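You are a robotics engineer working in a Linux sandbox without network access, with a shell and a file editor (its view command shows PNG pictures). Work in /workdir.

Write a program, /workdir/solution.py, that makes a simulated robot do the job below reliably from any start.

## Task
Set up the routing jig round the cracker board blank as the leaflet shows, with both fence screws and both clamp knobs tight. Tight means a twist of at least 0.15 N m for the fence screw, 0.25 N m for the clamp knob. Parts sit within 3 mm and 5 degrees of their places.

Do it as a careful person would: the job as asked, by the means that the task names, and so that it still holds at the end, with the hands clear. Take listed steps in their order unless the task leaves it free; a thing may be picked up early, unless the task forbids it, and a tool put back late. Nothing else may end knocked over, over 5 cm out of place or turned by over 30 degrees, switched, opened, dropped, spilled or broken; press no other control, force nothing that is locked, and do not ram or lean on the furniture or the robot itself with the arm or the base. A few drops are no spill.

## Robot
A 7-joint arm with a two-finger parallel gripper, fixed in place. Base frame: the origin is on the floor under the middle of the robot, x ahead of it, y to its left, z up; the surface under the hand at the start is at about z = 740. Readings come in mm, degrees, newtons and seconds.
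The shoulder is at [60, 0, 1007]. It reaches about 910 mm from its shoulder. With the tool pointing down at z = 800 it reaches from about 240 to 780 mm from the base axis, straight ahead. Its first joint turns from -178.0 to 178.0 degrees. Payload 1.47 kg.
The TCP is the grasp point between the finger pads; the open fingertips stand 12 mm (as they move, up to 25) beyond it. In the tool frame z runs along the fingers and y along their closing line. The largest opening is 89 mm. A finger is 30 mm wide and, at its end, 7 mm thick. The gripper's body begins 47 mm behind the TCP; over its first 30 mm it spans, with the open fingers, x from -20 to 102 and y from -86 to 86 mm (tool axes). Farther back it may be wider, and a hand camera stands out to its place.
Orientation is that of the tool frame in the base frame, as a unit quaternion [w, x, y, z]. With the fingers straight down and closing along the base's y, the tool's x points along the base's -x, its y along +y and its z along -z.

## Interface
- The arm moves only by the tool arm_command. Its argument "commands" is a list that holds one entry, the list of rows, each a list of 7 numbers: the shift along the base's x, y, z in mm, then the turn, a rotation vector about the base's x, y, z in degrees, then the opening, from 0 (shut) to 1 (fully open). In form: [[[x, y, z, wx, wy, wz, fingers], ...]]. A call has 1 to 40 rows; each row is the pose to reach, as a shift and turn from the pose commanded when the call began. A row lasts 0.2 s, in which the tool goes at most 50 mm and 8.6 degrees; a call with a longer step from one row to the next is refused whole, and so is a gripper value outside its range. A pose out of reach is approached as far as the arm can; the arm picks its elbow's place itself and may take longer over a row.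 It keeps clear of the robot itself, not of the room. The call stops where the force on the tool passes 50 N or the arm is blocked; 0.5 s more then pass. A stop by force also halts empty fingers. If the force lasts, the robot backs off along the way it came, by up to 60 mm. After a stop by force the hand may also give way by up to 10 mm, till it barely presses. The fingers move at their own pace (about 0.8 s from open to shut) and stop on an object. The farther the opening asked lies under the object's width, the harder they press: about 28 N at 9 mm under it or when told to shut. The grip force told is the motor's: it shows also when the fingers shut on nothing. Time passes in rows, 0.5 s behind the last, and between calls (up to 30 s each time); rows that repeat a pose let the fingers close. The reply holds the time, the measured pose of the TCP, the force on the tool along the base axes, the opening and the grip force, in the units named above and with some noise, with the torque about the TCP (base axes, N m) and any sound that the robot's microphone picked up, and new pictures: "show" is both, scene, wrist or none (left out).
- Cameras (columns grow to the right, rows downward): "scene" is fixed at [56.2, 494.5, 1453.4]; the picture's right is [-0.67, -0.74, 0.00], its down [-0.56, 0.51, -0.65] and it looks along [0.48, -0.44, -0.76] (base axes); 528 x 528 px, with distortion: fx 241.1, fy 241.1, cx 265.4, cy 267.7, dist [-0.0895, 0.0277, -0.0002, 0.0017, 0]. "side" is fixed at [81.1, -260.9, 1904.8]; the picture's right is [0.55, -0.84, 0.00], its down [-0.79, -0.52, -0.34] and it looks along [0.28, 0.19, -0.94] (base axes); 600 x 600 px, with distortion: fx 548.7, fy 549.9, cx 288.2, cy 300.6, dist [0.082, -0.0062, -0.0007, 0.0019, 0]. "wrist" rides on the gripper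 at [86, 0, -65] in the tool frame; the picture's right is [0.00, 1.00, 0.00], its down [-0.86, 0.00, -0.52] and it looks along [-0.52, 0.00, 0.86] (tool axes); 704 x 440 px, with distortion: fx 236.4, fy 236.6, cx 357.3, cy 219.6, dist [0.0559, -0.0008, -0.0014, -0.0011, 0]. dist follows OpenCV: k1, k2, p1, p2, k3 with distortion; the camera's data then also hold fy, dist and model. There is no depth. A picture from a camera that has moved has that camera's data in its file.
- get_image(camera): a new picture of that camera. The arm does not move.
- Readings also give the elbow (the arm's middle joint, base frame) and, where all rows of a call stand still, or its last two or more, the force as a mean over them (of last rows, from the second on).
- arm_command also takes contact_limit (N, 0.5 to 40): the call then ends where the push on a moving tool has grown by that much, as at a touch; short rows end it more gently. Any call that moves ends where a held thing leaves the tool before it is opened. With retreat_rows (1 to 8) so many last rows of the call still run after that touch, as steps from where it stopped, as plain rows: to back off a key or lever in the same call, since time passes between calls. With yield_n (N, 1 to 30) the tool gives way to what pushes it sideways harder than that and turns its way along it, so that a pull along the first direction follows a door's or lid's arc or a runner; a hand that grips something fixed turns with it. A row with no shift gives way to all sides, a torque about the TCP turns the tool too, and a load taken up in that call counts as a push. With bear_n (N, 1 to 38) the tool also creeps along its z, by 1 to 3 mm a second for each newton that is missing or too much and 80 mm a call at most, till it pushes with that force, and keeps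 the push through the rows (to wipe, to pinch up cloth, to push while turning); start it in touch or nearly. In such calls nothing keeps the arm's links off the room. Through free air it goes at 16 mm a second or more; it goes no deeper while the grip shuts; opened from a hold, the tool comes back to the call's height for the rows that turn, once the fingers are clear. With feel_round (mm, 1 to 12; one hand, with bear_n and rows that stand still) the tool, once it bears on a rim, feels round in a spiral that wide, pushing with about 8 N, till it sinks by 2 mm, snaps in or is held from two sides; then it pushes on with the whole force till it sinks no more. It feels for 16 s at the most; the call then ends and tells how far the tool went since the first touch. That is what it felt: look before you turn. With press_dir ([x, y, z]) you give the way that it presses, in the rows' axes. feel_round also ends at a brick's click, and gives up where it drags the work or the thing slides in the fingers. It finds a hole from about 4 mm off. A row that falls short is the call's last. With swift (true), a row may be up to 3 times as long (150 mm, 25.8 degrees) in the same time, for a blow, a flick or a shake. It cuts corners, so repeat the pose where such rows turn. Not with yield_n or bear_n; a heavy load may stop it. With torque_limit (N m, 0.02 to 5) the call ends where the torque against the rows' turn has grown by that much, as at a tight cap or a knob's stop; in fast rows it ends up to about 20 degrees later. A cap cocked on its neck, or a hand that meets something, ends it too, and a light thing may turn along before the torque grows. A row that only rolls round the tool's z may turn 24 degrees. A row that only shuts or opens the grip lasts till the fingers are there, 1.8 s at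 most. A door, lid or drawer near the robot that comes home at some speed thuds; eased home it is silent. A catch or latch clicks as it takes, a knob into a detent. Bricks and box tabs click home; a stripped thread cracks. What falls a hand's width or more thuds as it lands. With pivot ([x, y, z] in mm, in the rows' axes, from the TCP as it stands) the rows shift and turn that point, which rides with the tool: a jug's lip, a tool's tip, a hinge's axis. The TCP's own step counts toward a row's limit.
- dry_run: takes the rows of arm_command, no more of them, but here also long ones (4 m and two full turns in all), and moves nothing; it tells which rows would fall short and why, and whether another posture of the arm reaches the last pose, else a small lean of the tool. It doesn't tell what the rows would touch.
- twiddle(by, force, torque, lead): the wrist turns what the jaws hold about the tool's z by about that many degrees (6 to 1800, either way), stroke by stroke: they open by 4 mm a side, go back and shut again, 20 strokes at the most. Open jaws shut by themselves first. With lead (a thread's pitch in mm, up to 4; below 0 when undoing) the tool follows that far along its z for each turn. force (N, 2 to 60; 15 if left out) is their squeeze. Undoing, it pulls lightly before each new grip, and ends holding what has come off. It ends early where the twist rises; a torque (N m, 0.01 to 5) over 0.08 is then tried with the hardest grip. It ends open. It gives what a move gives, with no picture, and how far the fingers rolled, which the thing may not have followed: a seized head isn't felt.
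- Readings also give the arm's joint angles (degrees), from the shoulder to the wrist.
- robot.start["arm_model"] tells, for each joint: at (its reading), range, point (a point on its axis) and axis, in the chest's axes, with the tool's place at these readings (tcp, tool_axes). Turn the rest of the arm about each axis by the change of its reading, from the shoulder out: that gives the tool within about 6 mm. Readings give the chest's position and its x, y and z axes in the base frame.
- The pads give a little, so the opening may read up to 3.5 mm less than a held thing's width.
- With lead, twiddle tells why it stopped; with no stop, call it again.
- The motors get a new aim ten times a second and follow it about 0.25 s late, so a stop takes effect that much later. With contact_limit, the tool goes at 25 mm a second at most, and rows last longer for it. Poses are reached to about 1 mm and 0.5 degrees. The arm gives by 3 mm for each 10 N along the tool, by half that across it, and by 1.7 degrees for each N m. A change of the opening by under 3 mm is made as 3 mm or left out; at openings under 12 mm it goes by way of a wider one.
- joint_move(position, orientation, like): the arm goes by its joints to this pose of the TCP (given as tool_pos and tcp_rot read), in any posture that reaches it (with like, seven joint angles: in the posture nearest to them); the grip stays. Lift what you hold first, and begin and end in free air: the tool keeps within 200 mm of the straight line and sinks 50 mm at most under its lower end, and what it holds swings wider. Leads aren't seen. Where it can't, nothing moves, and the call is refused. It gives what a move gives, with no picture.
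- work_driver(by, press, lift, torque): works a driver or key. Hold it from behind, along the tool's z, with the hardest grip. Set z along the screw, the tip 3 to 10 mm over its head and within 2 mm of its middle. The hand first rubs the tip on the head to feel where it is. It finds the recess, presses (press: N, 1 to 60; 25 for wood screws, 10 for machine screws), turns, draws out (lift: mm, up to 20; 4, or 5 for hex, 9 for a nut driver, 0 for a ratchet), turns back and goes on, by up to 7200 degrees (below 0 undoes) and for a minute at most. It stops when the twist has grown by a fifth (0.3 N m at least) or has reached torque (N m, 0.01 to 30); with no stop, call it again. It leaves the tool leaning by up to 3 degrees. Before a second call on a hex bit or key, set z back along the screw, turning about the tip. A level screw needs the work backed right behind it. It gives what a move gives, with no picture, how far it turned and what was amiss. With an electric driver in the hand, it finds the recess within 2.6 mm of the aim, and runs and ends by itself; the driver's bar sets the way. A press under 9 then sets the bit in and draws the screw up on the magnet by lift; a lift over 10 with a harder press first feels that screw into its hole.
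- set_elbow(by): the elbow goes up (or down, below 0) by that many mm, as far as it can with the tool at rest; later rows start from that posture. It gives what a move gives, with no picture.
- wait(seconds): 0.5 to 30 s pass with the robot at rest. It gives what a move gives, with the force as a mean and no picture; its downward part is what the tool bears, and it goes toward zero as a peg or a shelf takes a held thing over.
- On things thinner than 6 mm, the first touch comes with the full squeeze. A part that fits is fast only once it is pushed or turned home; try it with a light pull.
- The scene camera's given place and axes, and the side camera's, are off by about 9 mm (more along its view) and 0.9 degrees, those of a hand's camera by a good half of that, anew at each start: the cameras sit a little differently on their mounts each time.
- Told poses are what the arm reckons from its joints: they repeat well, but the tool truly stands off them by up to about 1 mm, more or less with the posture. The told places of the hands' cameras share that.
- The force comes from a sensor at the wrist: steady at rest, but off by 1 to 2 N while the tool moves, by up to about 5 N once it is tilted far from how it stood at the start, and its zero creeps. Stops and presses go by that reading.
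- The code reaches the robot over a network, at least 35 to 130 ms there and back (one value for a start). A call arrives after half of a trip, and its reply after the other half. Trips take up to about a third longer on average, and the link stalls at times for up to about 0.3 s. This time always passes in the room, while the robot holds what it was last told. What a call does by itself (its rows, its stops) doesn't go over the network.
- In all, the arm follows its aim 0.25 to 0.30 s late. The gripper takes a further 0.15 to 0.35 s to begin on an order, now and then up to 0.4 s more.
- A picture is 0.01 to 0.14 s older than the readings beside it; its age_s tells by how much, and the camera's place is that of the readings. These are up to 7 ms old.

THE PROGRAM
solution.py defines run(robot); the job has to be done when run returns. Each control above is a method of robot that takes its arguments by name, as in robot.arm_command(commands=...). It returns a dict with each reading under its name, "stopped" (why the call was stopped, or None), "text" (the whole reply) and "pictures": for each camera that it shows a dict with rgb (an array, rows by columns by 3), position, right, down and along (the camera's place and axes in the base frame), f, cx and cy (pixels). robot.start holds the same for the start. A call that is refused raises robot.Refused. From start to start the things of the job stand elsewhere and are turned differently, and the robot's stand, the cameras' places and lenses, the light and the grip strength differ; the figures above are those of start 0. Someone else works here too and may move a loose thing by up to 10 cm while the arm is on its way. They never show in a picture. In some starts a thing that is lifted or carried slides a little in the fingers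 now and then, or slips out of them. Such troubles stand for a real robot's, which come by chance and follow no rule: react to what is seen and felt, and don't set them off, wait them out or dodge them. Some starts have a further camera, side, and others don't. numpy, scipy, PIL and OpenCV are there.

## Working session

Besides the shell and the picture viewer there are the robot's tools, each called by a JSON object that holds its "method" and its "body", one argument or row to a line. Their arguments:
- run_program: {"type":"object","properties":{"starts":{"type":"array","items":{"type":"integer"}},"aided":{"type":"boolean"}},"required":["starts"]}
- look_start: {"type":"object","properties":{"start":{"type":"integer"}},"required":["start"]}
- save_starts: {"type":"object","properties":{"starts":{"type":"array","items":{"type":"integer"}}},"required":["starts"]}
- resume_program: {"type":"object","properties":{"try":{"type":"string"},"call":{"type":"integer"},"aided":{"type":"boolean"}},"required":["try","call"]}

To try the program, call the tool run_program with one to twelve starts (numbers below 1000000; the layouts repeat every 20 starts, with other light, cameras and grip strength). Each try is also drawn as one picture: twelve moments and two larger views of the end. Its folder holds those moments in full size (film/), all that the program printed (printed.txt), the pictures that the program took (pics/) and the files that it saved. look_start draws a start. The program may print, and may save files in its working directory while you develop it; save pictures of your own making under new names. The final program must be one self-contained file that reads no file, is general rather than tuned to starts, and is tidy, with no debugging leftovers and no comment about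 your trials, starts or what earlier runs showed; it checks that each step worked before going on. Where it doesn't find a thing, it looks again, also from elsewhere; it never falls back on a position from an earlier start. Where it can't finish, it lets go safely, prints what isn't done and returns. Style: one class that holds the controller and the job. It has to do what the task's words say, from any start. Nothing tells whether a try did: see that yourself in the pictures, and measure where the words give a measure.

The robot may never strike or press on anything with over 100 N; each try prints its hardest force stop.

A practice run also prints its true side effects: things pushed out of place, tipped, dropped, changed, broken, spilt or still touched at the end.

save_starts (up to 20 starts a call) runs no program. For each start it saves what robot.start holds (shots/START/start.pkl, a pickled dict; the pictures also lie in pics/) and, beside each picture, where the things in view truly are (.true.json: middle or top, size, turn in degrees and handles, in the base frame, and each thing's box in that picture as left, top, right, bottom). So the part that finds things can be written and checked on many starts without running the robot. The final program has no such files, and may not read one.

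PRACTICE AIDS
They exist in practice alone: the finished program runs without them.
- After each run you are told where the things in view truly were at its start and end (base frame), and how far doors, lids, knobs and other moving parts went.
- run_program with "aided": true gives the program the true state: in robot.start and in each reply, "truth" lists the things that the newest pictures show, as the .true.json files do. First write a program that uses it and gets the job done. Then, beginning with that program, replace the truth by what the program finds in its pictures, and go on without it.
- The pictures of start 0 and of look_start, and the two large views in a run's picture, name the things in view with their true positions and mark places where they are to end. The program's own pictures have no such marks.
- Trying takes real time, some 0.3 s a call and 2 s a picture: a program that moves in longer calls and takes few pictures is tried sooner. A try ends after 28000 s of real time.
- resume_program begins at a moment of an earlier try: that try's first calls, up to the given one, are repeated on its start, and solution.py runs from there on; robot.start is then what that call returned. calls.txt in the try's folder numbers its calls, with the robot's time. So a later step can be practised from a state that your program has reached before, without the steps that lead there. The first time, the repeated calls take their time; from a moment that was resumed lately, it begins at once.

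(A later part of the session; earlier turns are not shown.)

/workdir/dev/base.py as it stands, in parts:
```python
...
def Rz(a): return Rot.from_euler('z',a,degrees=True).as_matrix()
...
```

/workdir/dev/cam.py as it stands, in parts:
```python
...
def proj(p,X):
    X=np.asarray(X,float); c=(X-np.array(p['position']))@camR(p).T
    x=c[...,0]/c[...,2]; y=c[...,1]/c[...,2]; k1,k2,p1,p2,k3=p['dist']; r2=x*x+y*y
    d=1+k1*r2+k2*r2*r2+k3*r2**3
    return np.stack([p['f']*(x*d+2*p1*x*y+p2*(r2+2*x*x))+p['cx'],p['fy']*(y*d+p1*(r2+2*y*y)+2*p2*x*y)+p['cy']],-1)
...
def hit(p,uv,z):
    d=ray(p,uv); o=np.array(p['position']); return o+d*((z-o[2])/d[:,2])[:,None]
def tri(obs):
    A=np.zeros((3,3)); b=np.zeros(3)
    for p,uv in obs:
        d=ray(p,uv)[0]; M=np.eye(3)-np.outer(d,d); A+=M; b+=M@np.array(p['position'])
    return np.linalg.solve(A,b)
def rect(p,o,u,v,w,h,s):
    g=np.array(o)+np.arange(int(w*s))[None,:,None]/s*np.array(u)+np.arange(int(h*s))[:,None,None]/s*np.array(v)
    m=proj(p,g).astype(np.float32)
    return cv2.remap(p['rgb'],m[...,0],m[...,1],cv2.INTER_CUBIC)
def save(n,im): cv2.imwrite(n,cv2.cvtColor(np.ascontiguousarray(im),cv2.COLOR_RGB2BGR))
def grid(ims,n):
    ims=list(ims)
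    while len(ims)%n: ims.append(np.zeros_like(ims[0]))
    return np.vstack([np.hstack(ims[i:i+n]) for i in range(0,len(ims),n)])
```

View /workdir/pics/a.png

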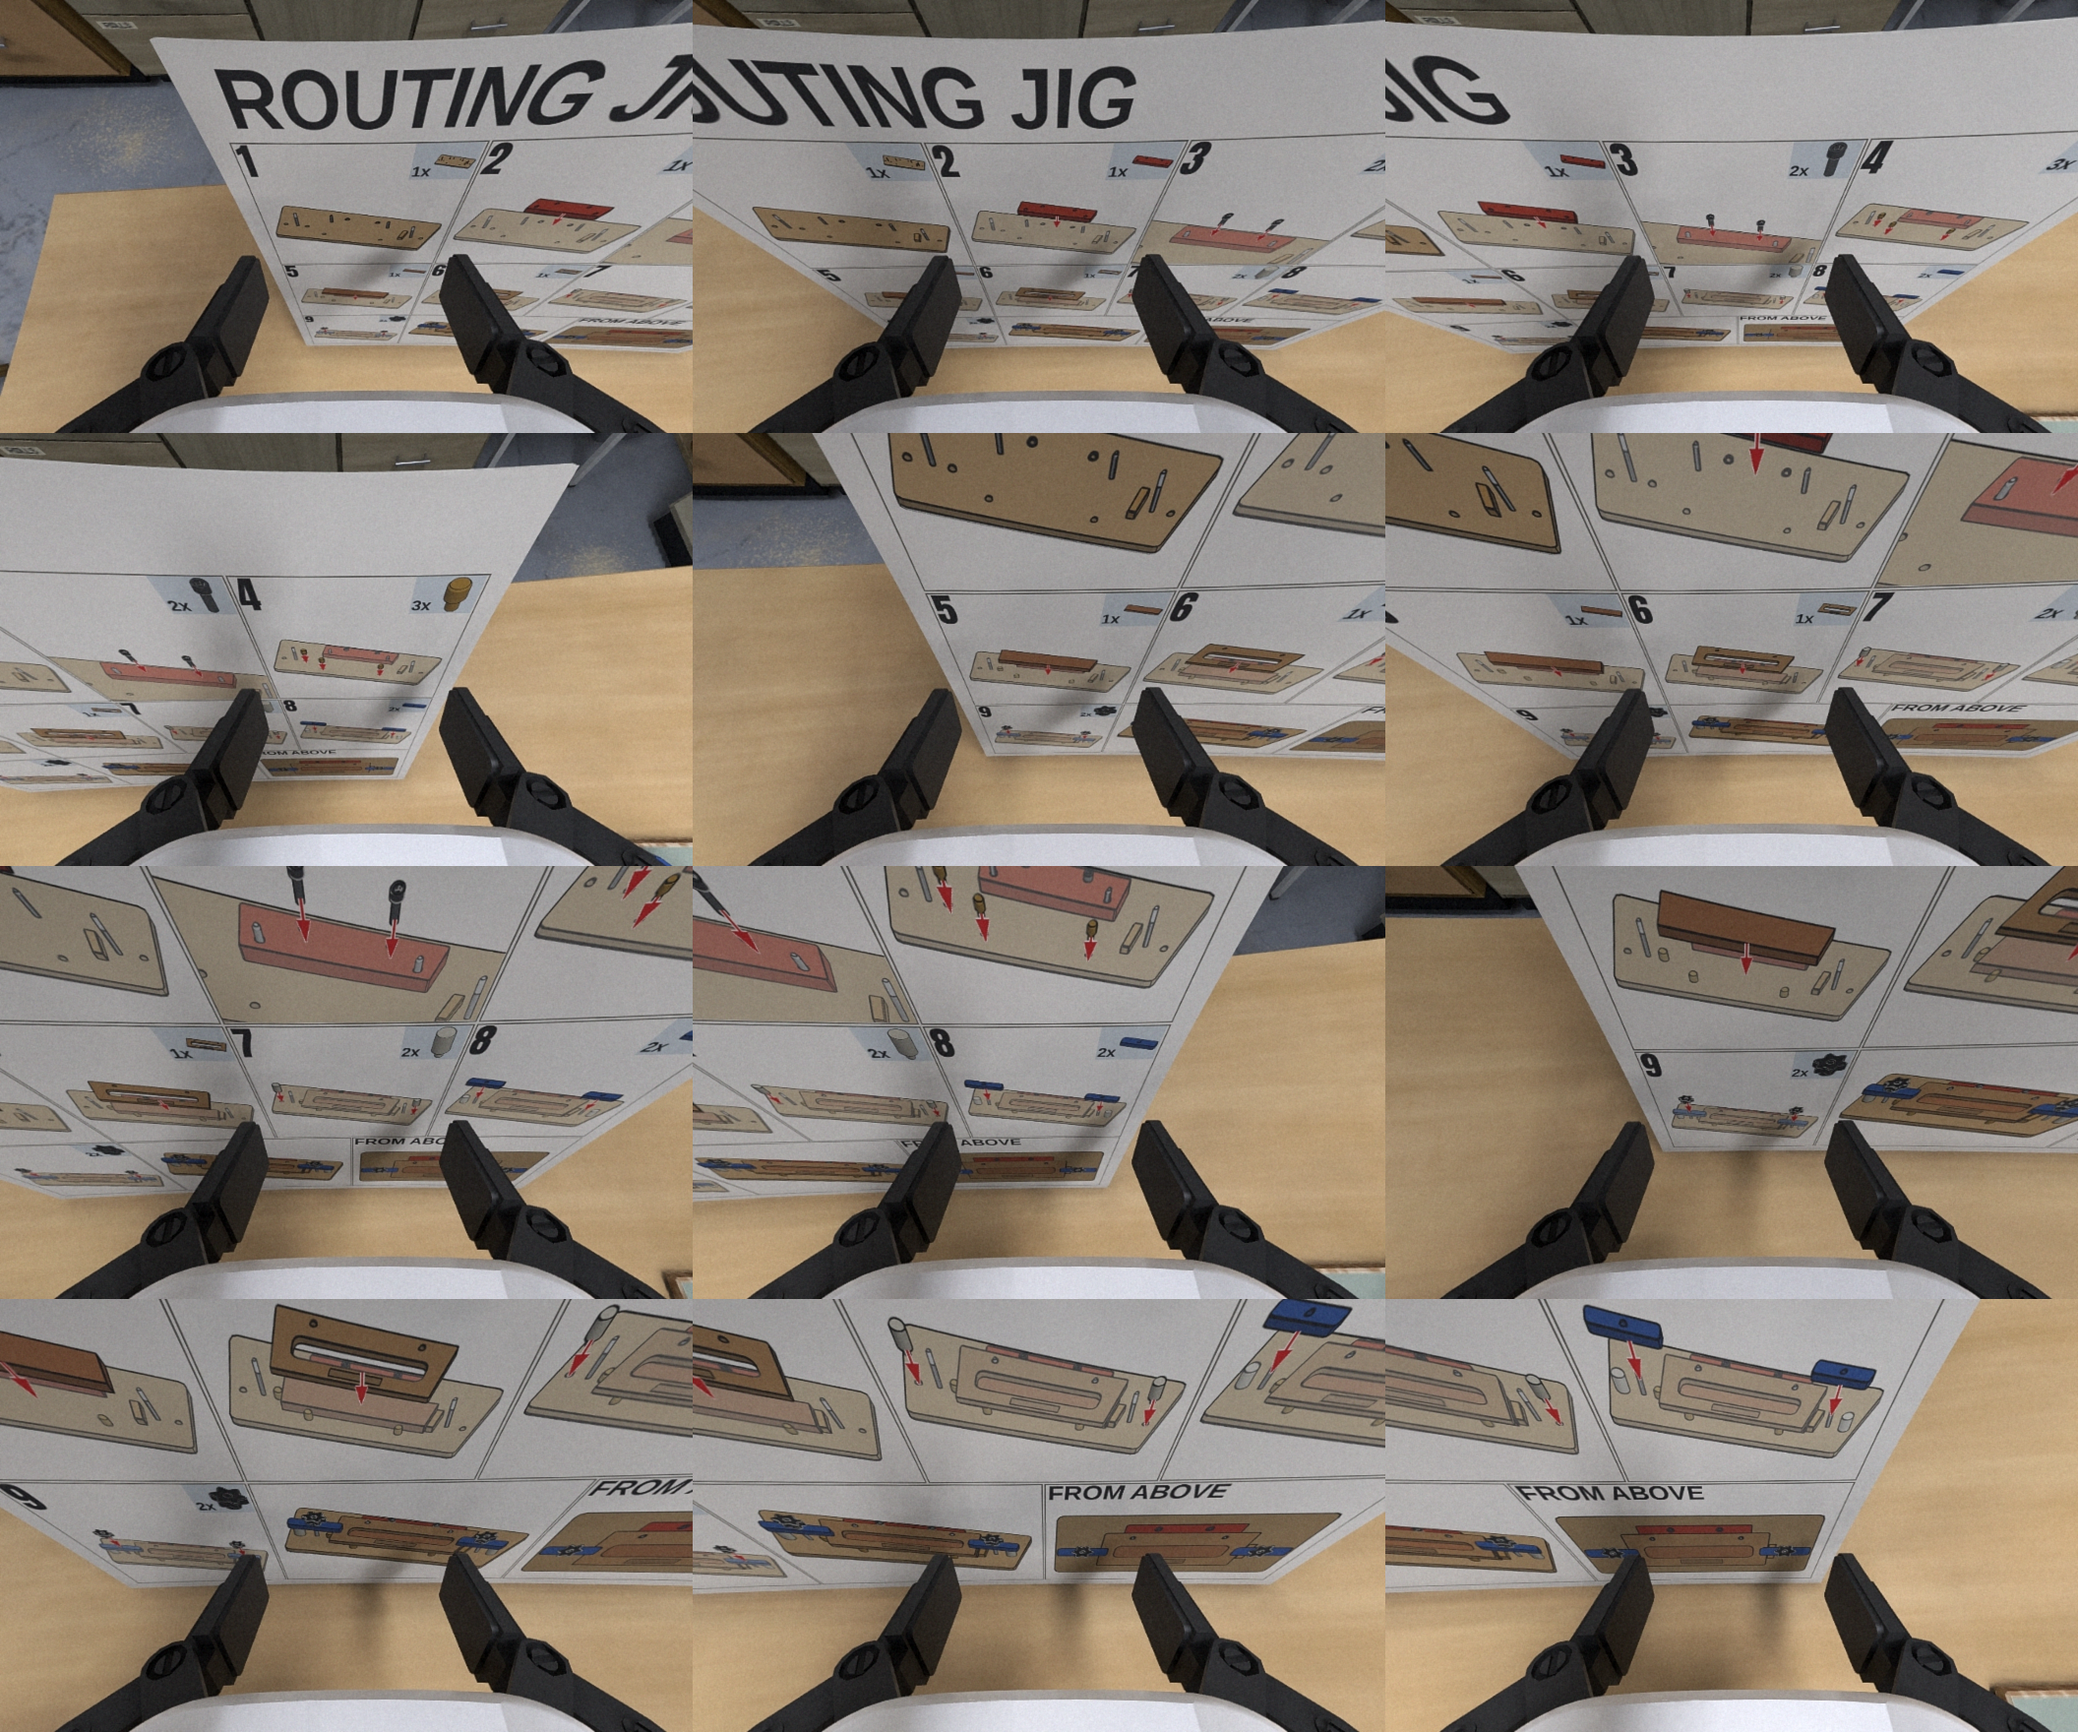

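View /workdir/pics/b.png

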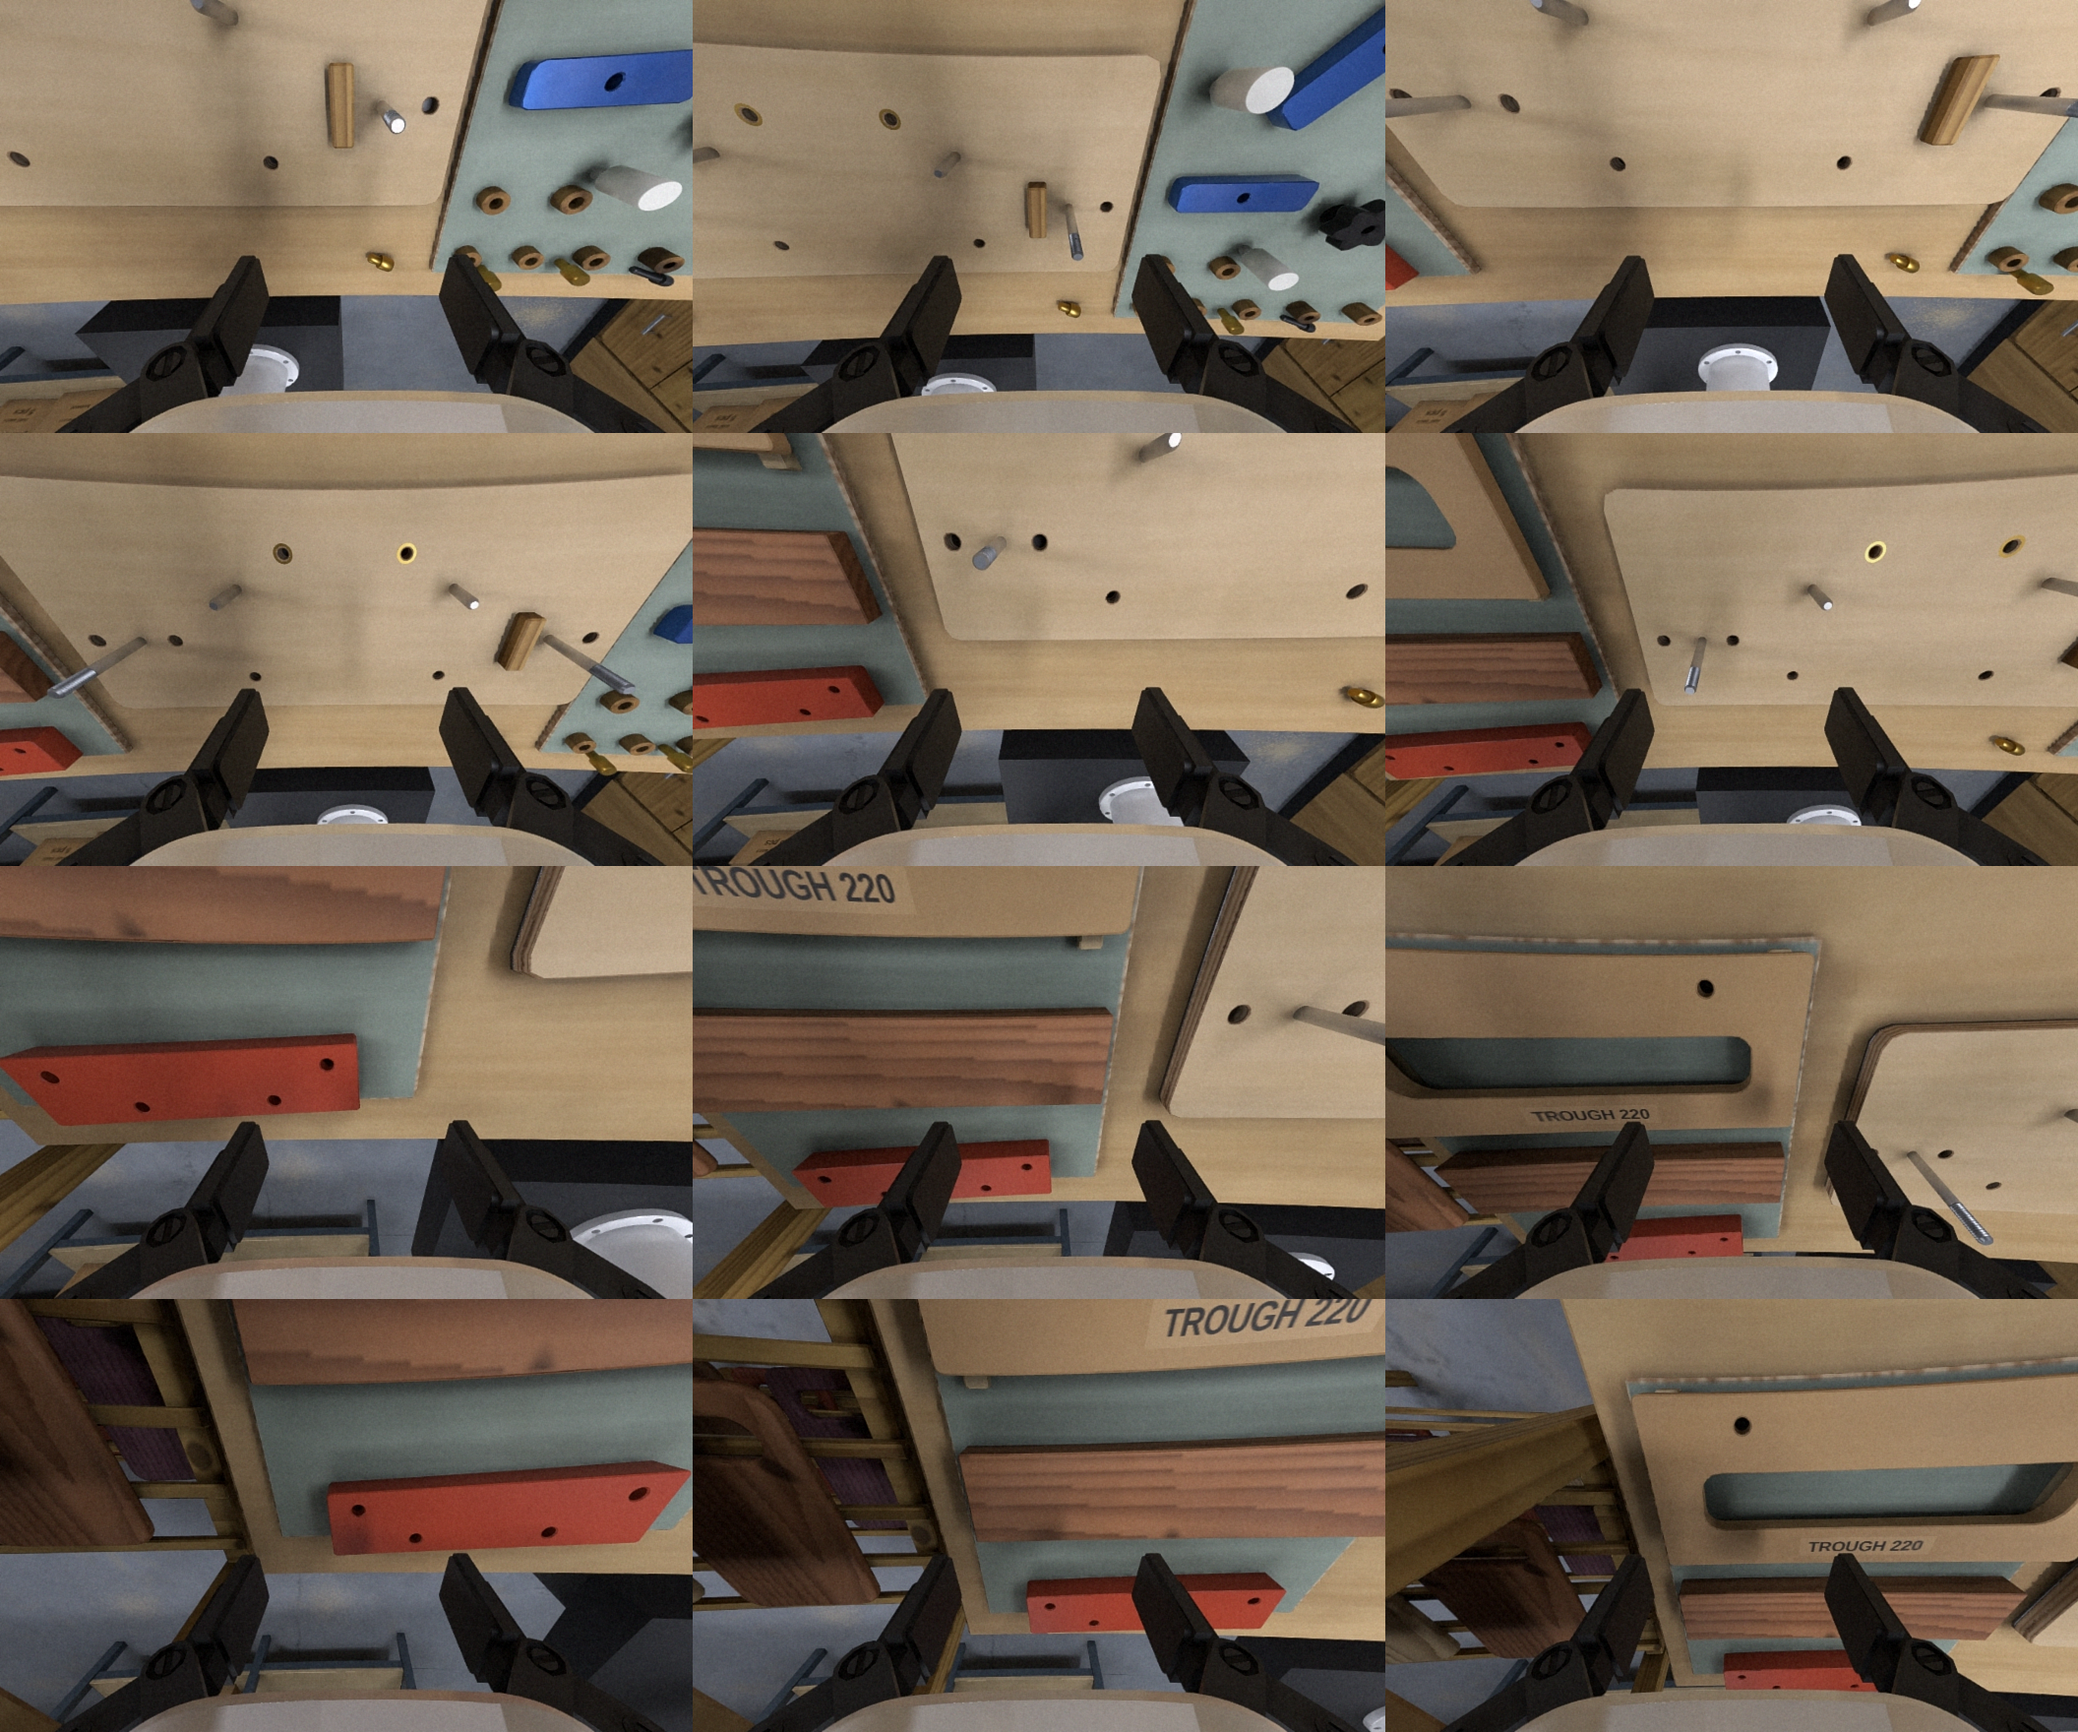

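View /workdir/pics/c.png

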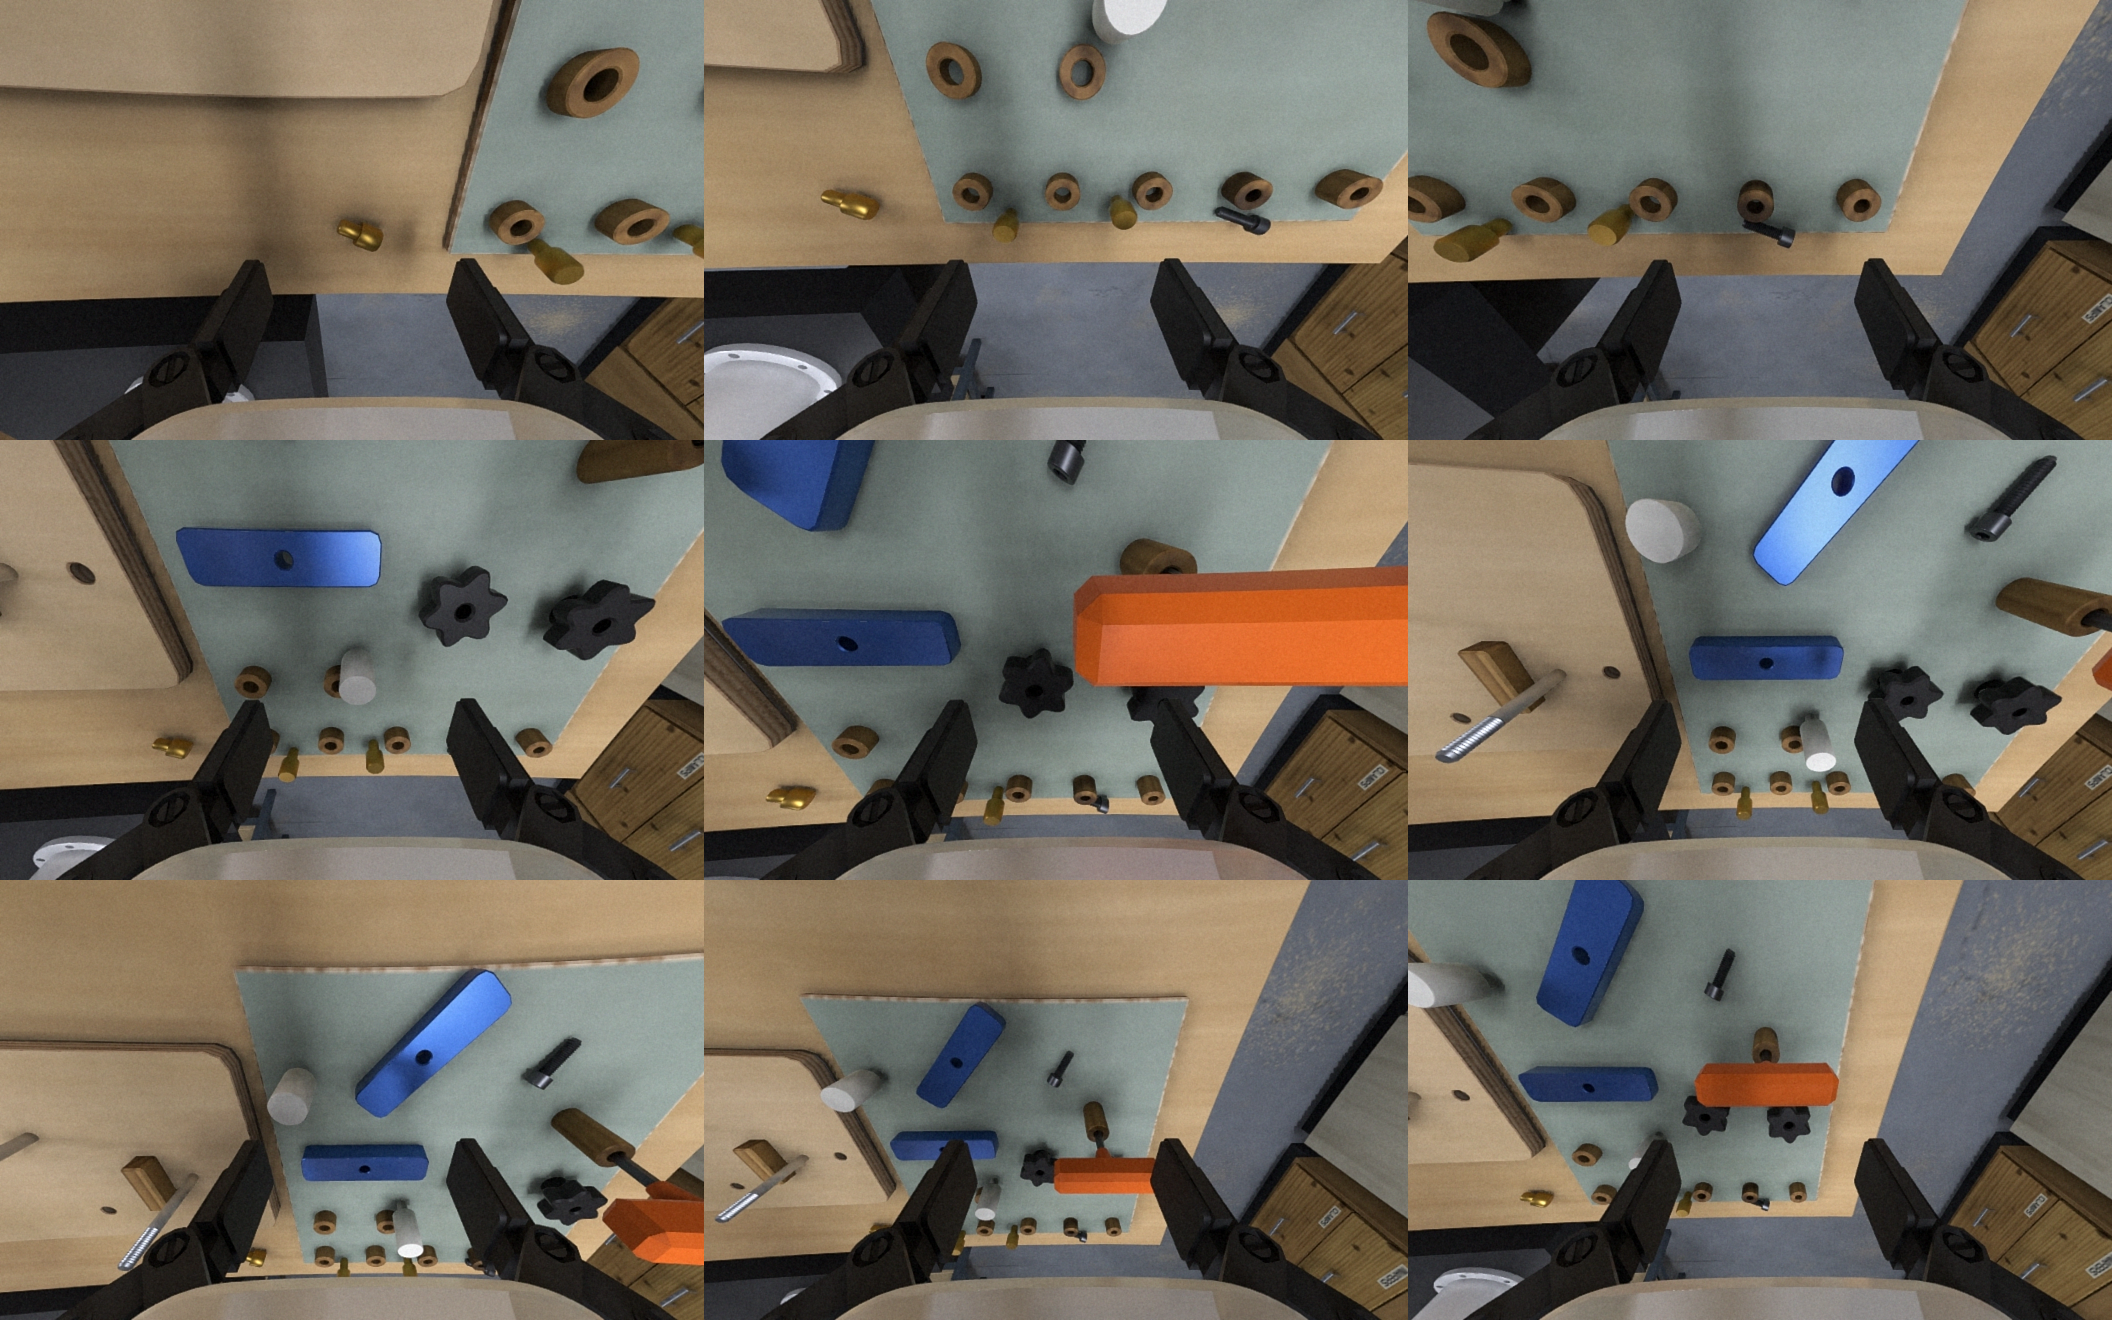

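```bash
cd /workdir/dev; python3 -c "
from cam import *
from base import Rz
import pickle
L={n:r['pictures']['wrist'] for n,r in pickle.load(open('../runs/003_start11/log.pkl','rb'))}
L2={n:r['pictures']['wrist'] for n,r in pickle.load(open('../runs/002_start11/log.pkl','rb'))}
up=Rz(-4)@np.array([.5,0,.866]); rt=Rz(-4)@np.array([0,-1,0]); o=np.array([702,276,740.])
a=rect(L2['leaf-70_900'],o+rt*260+up*100,rt,-up,160,100,6)
b=rect(L['leaf360_60'],o+rt*260+up*100,rt,-up,160,100,6)
c=rect(L2['leaf60_900'],o+rt*105+up*100,rt,-up,160,100,6)
d=rect(L['leaf155_60'],o+rt*75+up*190,rt,-up,160,100,6)
save('../pics/a.png',grid([a,b,c,d],2))
"
cat > bamap.py <<'EOF'
from cam import *
import pickle
from scipy.optimize import least_squares
from scipy.spatial.transform import Rotation as Rot
L={n:r['pictures']['wrist'] for n,r in pickle.load(open('../runs/003_start11/log.pkl','rb'))}
names=[n for n in L if n[:4] in ('base','left')]
s=2112/2100
def px(i,u,v): return (u*s-704*(i%3), v*s-440*(i//3))
obs={
 'postR':[(0,434,105),(1,1118,209),(3,596,644)],
 'postL':[(3,98,647),(4,962,547),(5,1681,647),(7,1252,1024)],
 'pegEnd':[(2,1525,104),(3,177,647),(4,1050,548),(5,1751,647),(8,1966,1166)],
 'pegL':[(0,19,160),(1,790,248),(2,1634,165),(3,258,684),(4,1125,603),(5,1811,682),(8,2015,1198)],
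 'pegR':[(0,273,163),(1,990,245),(2,1863,164),(3,443,682),(4,1370,597),(5,2006,682)],
 'insL':[(1,756,116),(3,285,559),(5,1895,557)],
 'insR':[(1,899,120),(3,411,559),(5,2033,551)],
 'dowLtop':[(3,216,611),(4,1187,444),(5,1846,610)],
 'dowRtop':[(1,950,173),(3,479,610)],
 'studRtop':[(0,402,127),(1,1090,259)],
 'studLtop':[(4,992,568),(5,1708,697)],
 'f1':[(6,330,1075),(7,1038,1179),(9,645,1508),(10,1267,1617)],
 'f2':[(6,277,1111),(7,996,1200),(9,555,1548)],
 'f3':[(6,143,1118),(9,419,1554),(10,1105,1639)],
 'f4':[(6,50,1088),(7,833,1191),(9,362,1526),(10,1061,1623)],
}
O={k:[(L[names[i]],px(i,u,v)) for i,u,v in o] for k,o in obs.items()}
for k,o in O.items():
    X=tri(o); print(k,X.round(1),[np.round(proj(p,X)-uv,1).tolist() for p,uv in o])
print('temp',hit(L[names[8]],px(8,1723,998),773),hit(L[names[11]],px(11,1761,1440),773))
EOF
python3 bamap.py
```

```text
postR [ 446.6 -204.8  750.1] [[0.4, 0.6], [-0.6, -1.0], [0.4, 0.7]]
postL [446.2 214.8 751.9] [[0.2, -1.0], [0.0, -0.3], [-0.4, 0.2], [0.1, 1.6]]
pegEnd [446.  153.4 751. ] [[1.2, -0.8], [0.4, -0.9], [0.2, -0.2], [-0.7, -0.1], [0.0, 2.1]]
pegL [405.6  94.6 751.2] [[2.5, -1.3], [-0.6, -1.4], [0.9, -0.6], [-0.5, -0.9], [-0.5, 0.7], [0.0, 1.2], [0.7, 2.8]]
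pegR [406.  -85.1 749.7] [[1.3, -0.2], [-0.9, -0.8], [0.0, -0.5], [-0.6, -0.2], [0.6, 0.9], [0.3, 0.9]]
insL [517.9  50.2 752.4] [[-0.7, -1.7], [-0.1, 0.2], [-0.2, 1.4]]
insR [518.3 -39.9 751.2] [[0.1, -1.2], [-0.5, -0.4], [-0.1, 1.7]]
dowLtop [492.1  89.5 786.4] [[0.3, -0.8], [-0.6, -1.0], [0.2, 1.3]]
dowRtop [491.9 -81.  785.1] [[0.0, -0.2], [-0.0, 0.2]]
studRtop [ 445.  -172.2  816. ] [[0.7, 0.0], [-0.6, -0.1]]
studLtop [445.  179.8 816.4] [[-0.1, 0.0], [0.1, -0.0]]
f1 [319.5 345.4 758.6] [[0.9, -1.4], [-0.5, -1.1], [0.9, 1.1], [-0.4, 1.4]]
f2 [291.  384.4 759.3] [[0.3, -0.4], [-0.2, 0.1], [0.0, 0.4]]
f3 [286.2 474.5 759.1] [[1.3, -1.5], [0.4, -0.4], [-0.6, 1.5]]
f4 [309.8 515.4 760. ] [[1.3, -1.1], [0.1, -0.2], [0.4, -0.3], [-0.7, 1.4]]
temp [[586.61217808 346.27040076 773.        ]] [[584.45168144 517.42697761 773.        ]]
```

View /workdir/pics/a.png

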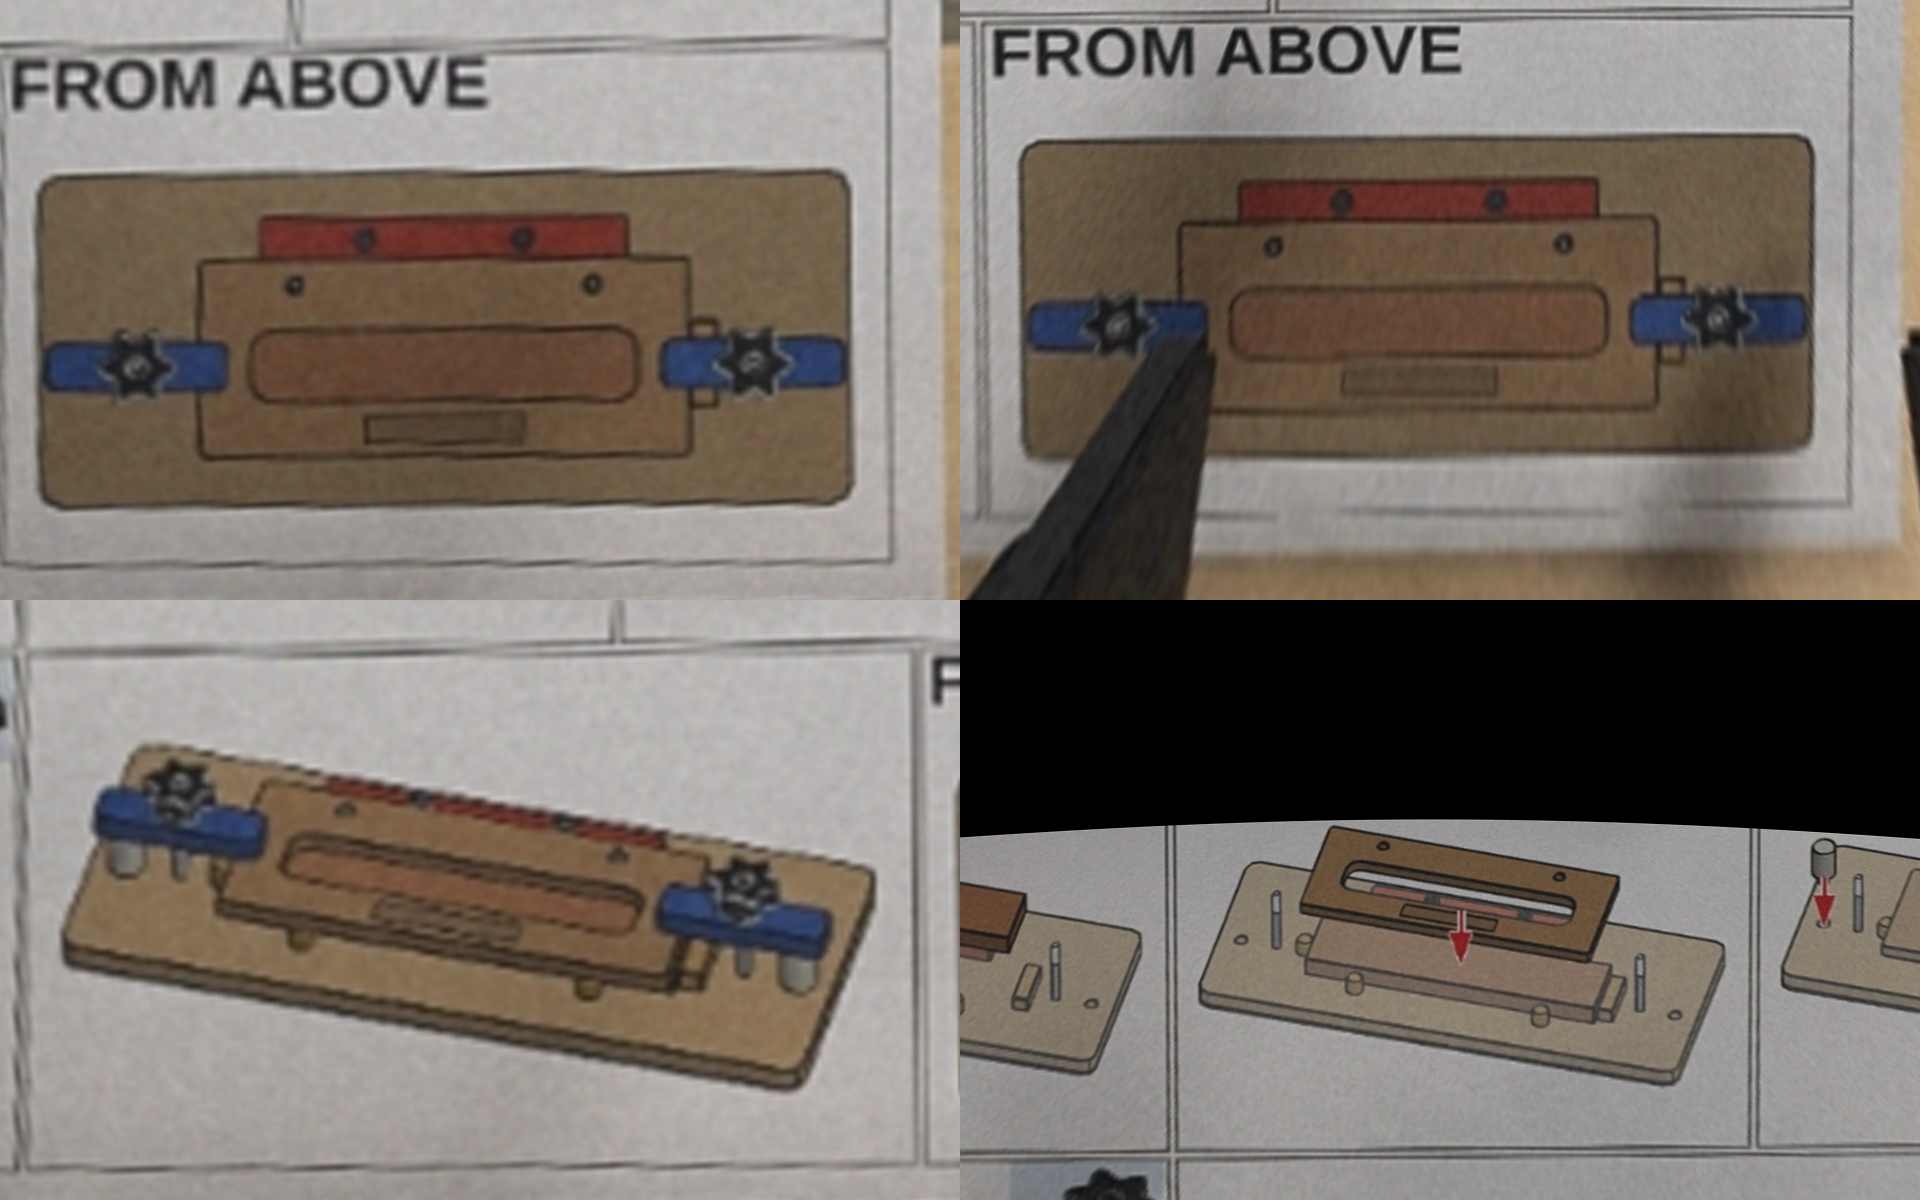

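```bash
cd /workdir; cat > dev/base.py <<'EOF'
import numpy as np, cv2, pickle, time
from scipy.spatial.transform import Rotation as Rot

def q2R(q): return Rot.from_quat([q[1],q[2],q[3],q[0]]).as_matrix()
def R2q(R):
    q=Rot.from_matrix(R).as_quat(); return [float(q[3]),float(q[0]),float(q[1]),float(q[2])]
def Rz(a): return Rot.from_euler('z',a,degrees=True).as_matrix()
def Ry(a): return Rot.from_euler('y',a,degrees=True).as_matrix()
def Rx(a): return Rot.from_euler('x',a,degrees=True).as_matrix()
D=np.diag([1.,-1,-1])
CAM=np.array([86.,0,-65])
class B:
    def __init__(s,robot):
        s.r=robot; s.note(robot.start); s.g=1.0 if robot.start['width']>85 else s.last['width']/89
        s.log=[]
    def note(s,r):
        s.last=r; s.p=np.array(r['tool_pos'],float); s.R=q2R(r['tcp_rot']); return r
    def say(s,tag=''):
        r=s.last
        print(tag,r['clock'],r['tool_pos'],'F',r['wrist_force'],'T',r['torque'],'w',r['width'],r['grasp_force'],r['stopped'] or '',[l for l in r['text'].split('\n') if l.split(':')[0] not in ('clock','tool_pos','tcp_rot','wrist_force','torque','width','grasp_force','joint angles','elbow','chest position','chest axes')])
    def move(s,p=None,R=None,g=None,step=45,hold=0,**kw):
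        p=s.p if p is None else np.array(p,float); R=s.R if R is None else R; g=s.g if g is None else g
        d=p-s.p; w=Rot.from_matrix(R@s.R.T).as_rotvec(degrees=True)
        n=int(max(1,np.ceil(np.linalg.norm(d)/step),np.ceil(np.linalg.norm(w)/8)))
        rows=[[*(d*k/n),*(w*k/n),g] for k in range(1,n+1)]
        rows+=[rows[-1]]*hold
        rows=[[float(x) for x in r] for r in rows]
        s.g=g
        return s.note(s.r.arm_command(commands=[rows],**kw))
    def fine(s,p,R=None,g=None):
        R=s.R if R is None else R
        s.move(p,R,g,hold=2)
        for i in range(3):
            if np.linalg.norm(s.p-p)<0.3: break
            s.move(p,R,hold=1)
    def pic(s,name,cam='wrist'):
        r=s.r.get_image(camera=cam)
        s.log.append((name,dict(r,state={k:v for k,v in s.last.items() if k not in('pictures','truth')})))
        return r
    def truth(s,name):
        T=s.r.get_image(camera='scene')['truth']
        return [t for t in T if name in t['name']]
    def save(s): pickle.dump(s.log,open('log.pkl','wb'))
EOF
cat dev/base.py > solution.py; cat >> solution.py <<'EOF'
def run(robot):
    b=B(robot)
    b.move([450,0,1031],Rz(90)@D)
    b.move([450,0,1031],D)
    tgt=np.array([450,0,900.])
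    b.move(tgt,D); b.say('first')
    for i in range(3):
        b.r.wait(seconds=0.5); b.note(b.r.wait(seconds=0.5)); b.say('wait')
    for d in (0.2,0.2,0.2,-0.2,-0.2,0.5,-0.5,1,-1):
        b.note(robot.arm_command(commands=[[[d,d,d,0,0,0,1]]])); b.say(f'd{d}')
    for g in (1,.75,.55,.35,.2,.1,0):
        b.move([340,0,775],D,g,hold=4); b.say('above')
        b.move([340,0,745],D,step=2,contact_limit=3); b.say(f'touch {g}')
        b.note(b.r.wait(seconds=0.5)); b.say('wait')
        b.pic(f'finger{g}')
        b.move([340,0,780],D)
    b.move([400,0,930],D,1)
    for yaw,tilt,dx,dy in ((0,0,-50,0),(0,-20,-50,60),(0,20,-50,-60),(60,0,0,-50),(120,15,0,-50),(150,0,40,0),(75,-15,0,50),(0,0,-50,0),(-60,0,0,50),(-120,15,0,50),(-150,0,40,0),(-75,-15,0,-50)):
        R=Rz(yaw)@Ry(tilt)@D
        cam=np.array([470,5,758])-R@Ry(-15)@np.array([0,0,215.])
        b.move(cam-R@CAM,R,hold=2); b.pic(f'cal{yaw}_{tilt}'); print(b.last['joint angles'])
    b.move([450,0,1000],D)
    b.move([400,400,1100],D); b.pic('g0','scene')
    for yaw in (0,90,-60):
        for g in (1,.3):
            b.move([450,440,1200],Rz(yaw)@D,g,hold=4); b.pic(f'g{yaw}_{g}','scene'); b.say()
    b.save()
EOF
```

```text
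(no output)
```

{"method": "run_program", "body": {
  "starts": [11]
}}

```text
start 11: the program crashed; ended at 19 s after 20 calls; force stops 0; side effects: none; picture: runs/004_start11/film.png
truly, at the start (base frame, mm): routing jig base middle [460.0, 5.0, 783.0], turned -90.0 degrees; drilled fence middle [301.0, 431.0, 759.0], turned 93.0 degrees; stop peg middle [287.0, -180.0, 748.0], turned 154.0 degrees; stop peg middle [280.0, -292.0, 763.0], turned -64.0 degrees; stop peg middle [290.0, -369.0, 763.0], turned -2.0 degrees; cracker board blank middle [415.0, 431.0, 759.0], turned -89.0 degrees; trough template middle [541.0, 433.0, 767.0], turned -89.0 degrees; heel post middle [535.0, -271.0, 772.0], turned 113.0 degrees; hold-down bar middle [455.0, -315.0, 757.0], turned -90.0 degrees; heel post middle [389.0, -354.0, 772.0], turned 144.0 degrees; hold-down bar middle [553.0, -350.0, 757.0], turned 139.0 degrees; fence screw middle [277.0, -457.0, 754.0], turned 135.0 degrees; fence screw middle [544.0, -438.0, 754.0], turned 34.0 degrees; clamp knob middle [429.0, -414.0, 762.0], turned 166.0 degrees; clamp knob middle [419.0, -492.0, 762.0], turned 6.0 degrees; leaflet middle [780.0, 62.0, 873.0], turned -94.0 degrees
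truly, at the end (base frame, mm): routing jig base middle [460.0, 5.0, 783.0], turned -90.0 degrees; drilled fence middle [301.0, 431.0, 759.0], turned 93.0 degrees; stop peg middle [287.0, -180.0, 748.0], turned 154.0 degrees; stop peg middle [280.0, -292.0, 763.0], turned -64.0 degrees; stop peg middle [290.0, -369.0, 763.0], turned -2.0 degrees; cracker board blank middle [415.0, 431.0, 759.0], turned -89.0 degrees; trough template middle [541.0, 433.0, 767.0], turned -89.0 degrees; heel post middle [535.0, -271.0, 772.0], turned 113.0 degrees; hold-down bar middle [455.0, -315.0, 757.0], turned -90.0 degrees; heel post middle [389.0, -354.0, 772.0], turned 144.0 degrees; hold-down bar middle [553.0, -350.0, 757.0], turned 139.0 degrees; fence screw middle [277.0, -457.0, 754.0], turned 135.0 degrees; fence screw middle [544.0, -438.0, 754.0], turned 34.0 degrees; clamp knob middle [429.0, -414.0, 762.0], turned 166.0 degrees; clamp knob middle [419.0, -492.0, 762.0], turned 6.0 degrees; leaflet middle [780.0, 62.0, 873.0], turned -94.0 degrees
5.1] F [-0.1, 0.1, 0.0] T [-0.02, -0.02, 0.0] w 88.8 0.1  ['mean force: [-0.11, 0.04, 0.06]']
d0.2 11.4 [451.9, -18.3, 1035.1] F [-0.1, 0.0, 0.2] T [0.01, -0.01, -0.01] w 88.8 0.1  ["joints allow a turn about the tool's z of: [0.0, -360.0]"]
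d0.2 12.2 [451.9, -18.3, 1035.1] F [-0.1, 0.0, 0.1] T [0.0, -0.01, 0.0] w 88.8 0.0  ["joints allow a turn about the tool's z of: [0.0, -360.0]"]
d0.2 13.0 [451.9, -18.3, 1035.1] F [-0.1, 0.1, 0.1] T [0.0, -0.01, 0.0] w 88.8 0.0  ["joints allow a turn about the tool's z of: [0.0, -360.0]"]
d-0.2 13.8 [451.9, -18.3, 1035.1] F [-0.2, 0.1, 0.1] T [-0.02, -0.02, 0.0] w 88.8 0.1  ["joints allow a turn about the tool's z of: [0.0, -360.0]"]
d-0.2 14.6 [451.6, -19.3, 1035.1] F [-0.1, 0.2, 0.1] T [-0.03, -0.02, 0.0] w 88.8 0.0  ["joints allow a turn about the tool's z of: [0.0, -360.0]"]
d0.5 15.4 [451.9, -18.3, 1035.2] F [-0.1, 0.2, 0.0] T [-0.02, -0.01, -0.01] w 88.8 0.1  ["joints allow a turn about the tool's z of: [0.0, -360.0]"]
d-0.5 16.2 [451.5, -19.4, 1035.1] F [0.1, 0.2, 0.2] T [-0.03, 0.01, 0.0] w 88.8 0.1  ["joints allow a turn about the tool's z of: [0.0, -360.0]"]
d1 17.0 [451.9, -18.1, 1035.0] F [0.1, 0.0, 0.1] T [0.0, 0.03, 0.0] w 88.8 0.1  ["joints allow a turn about the tool's z of: [0.0, -360.0]"]
d-1 17.8 [450.3, -20.0, 1033.9] F [0.2, 0.0, 0.0] T [0.0, 0.03, 0.0] w 88.8 0.0  ["joints allow a turn about the tool's z of: [0.0, -360.0]"]
above 18.6 [450.4, -19.6, 1033.9] F [0.2, -0.1, 0.0] T [0.01, 0.04, 0.0] w 88.8 0.1  ['out of reach, approached as far as the arm can: row 1 (row 1: joint 7 at its end (1 is at the shoulder); short by 19.0 mm and 8.0 degrees)', "joints allow a turn about the tool's z of: [0.0, -360.0]"]
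Traceback (most recent call last):
  File "solution.py", line 56, in run
    b.move([340,0,745],D,step=2,contact_limit=3); b.say(f'touch {g}')
    ~~~~~~^^^^^^^^^^^^^^^^^^^^^^^^^^^^^^^^^^^^^^
  File "solution.py", line 29, in move
    return s.note(s.r.arm_command(commands=[rows],**kw))
                  ~~~~~~~~~~~~~~~^^^^^^^^^^^^^^^^^^^^^^
Refused: the rows must be a list of 1 to 40 entries
```

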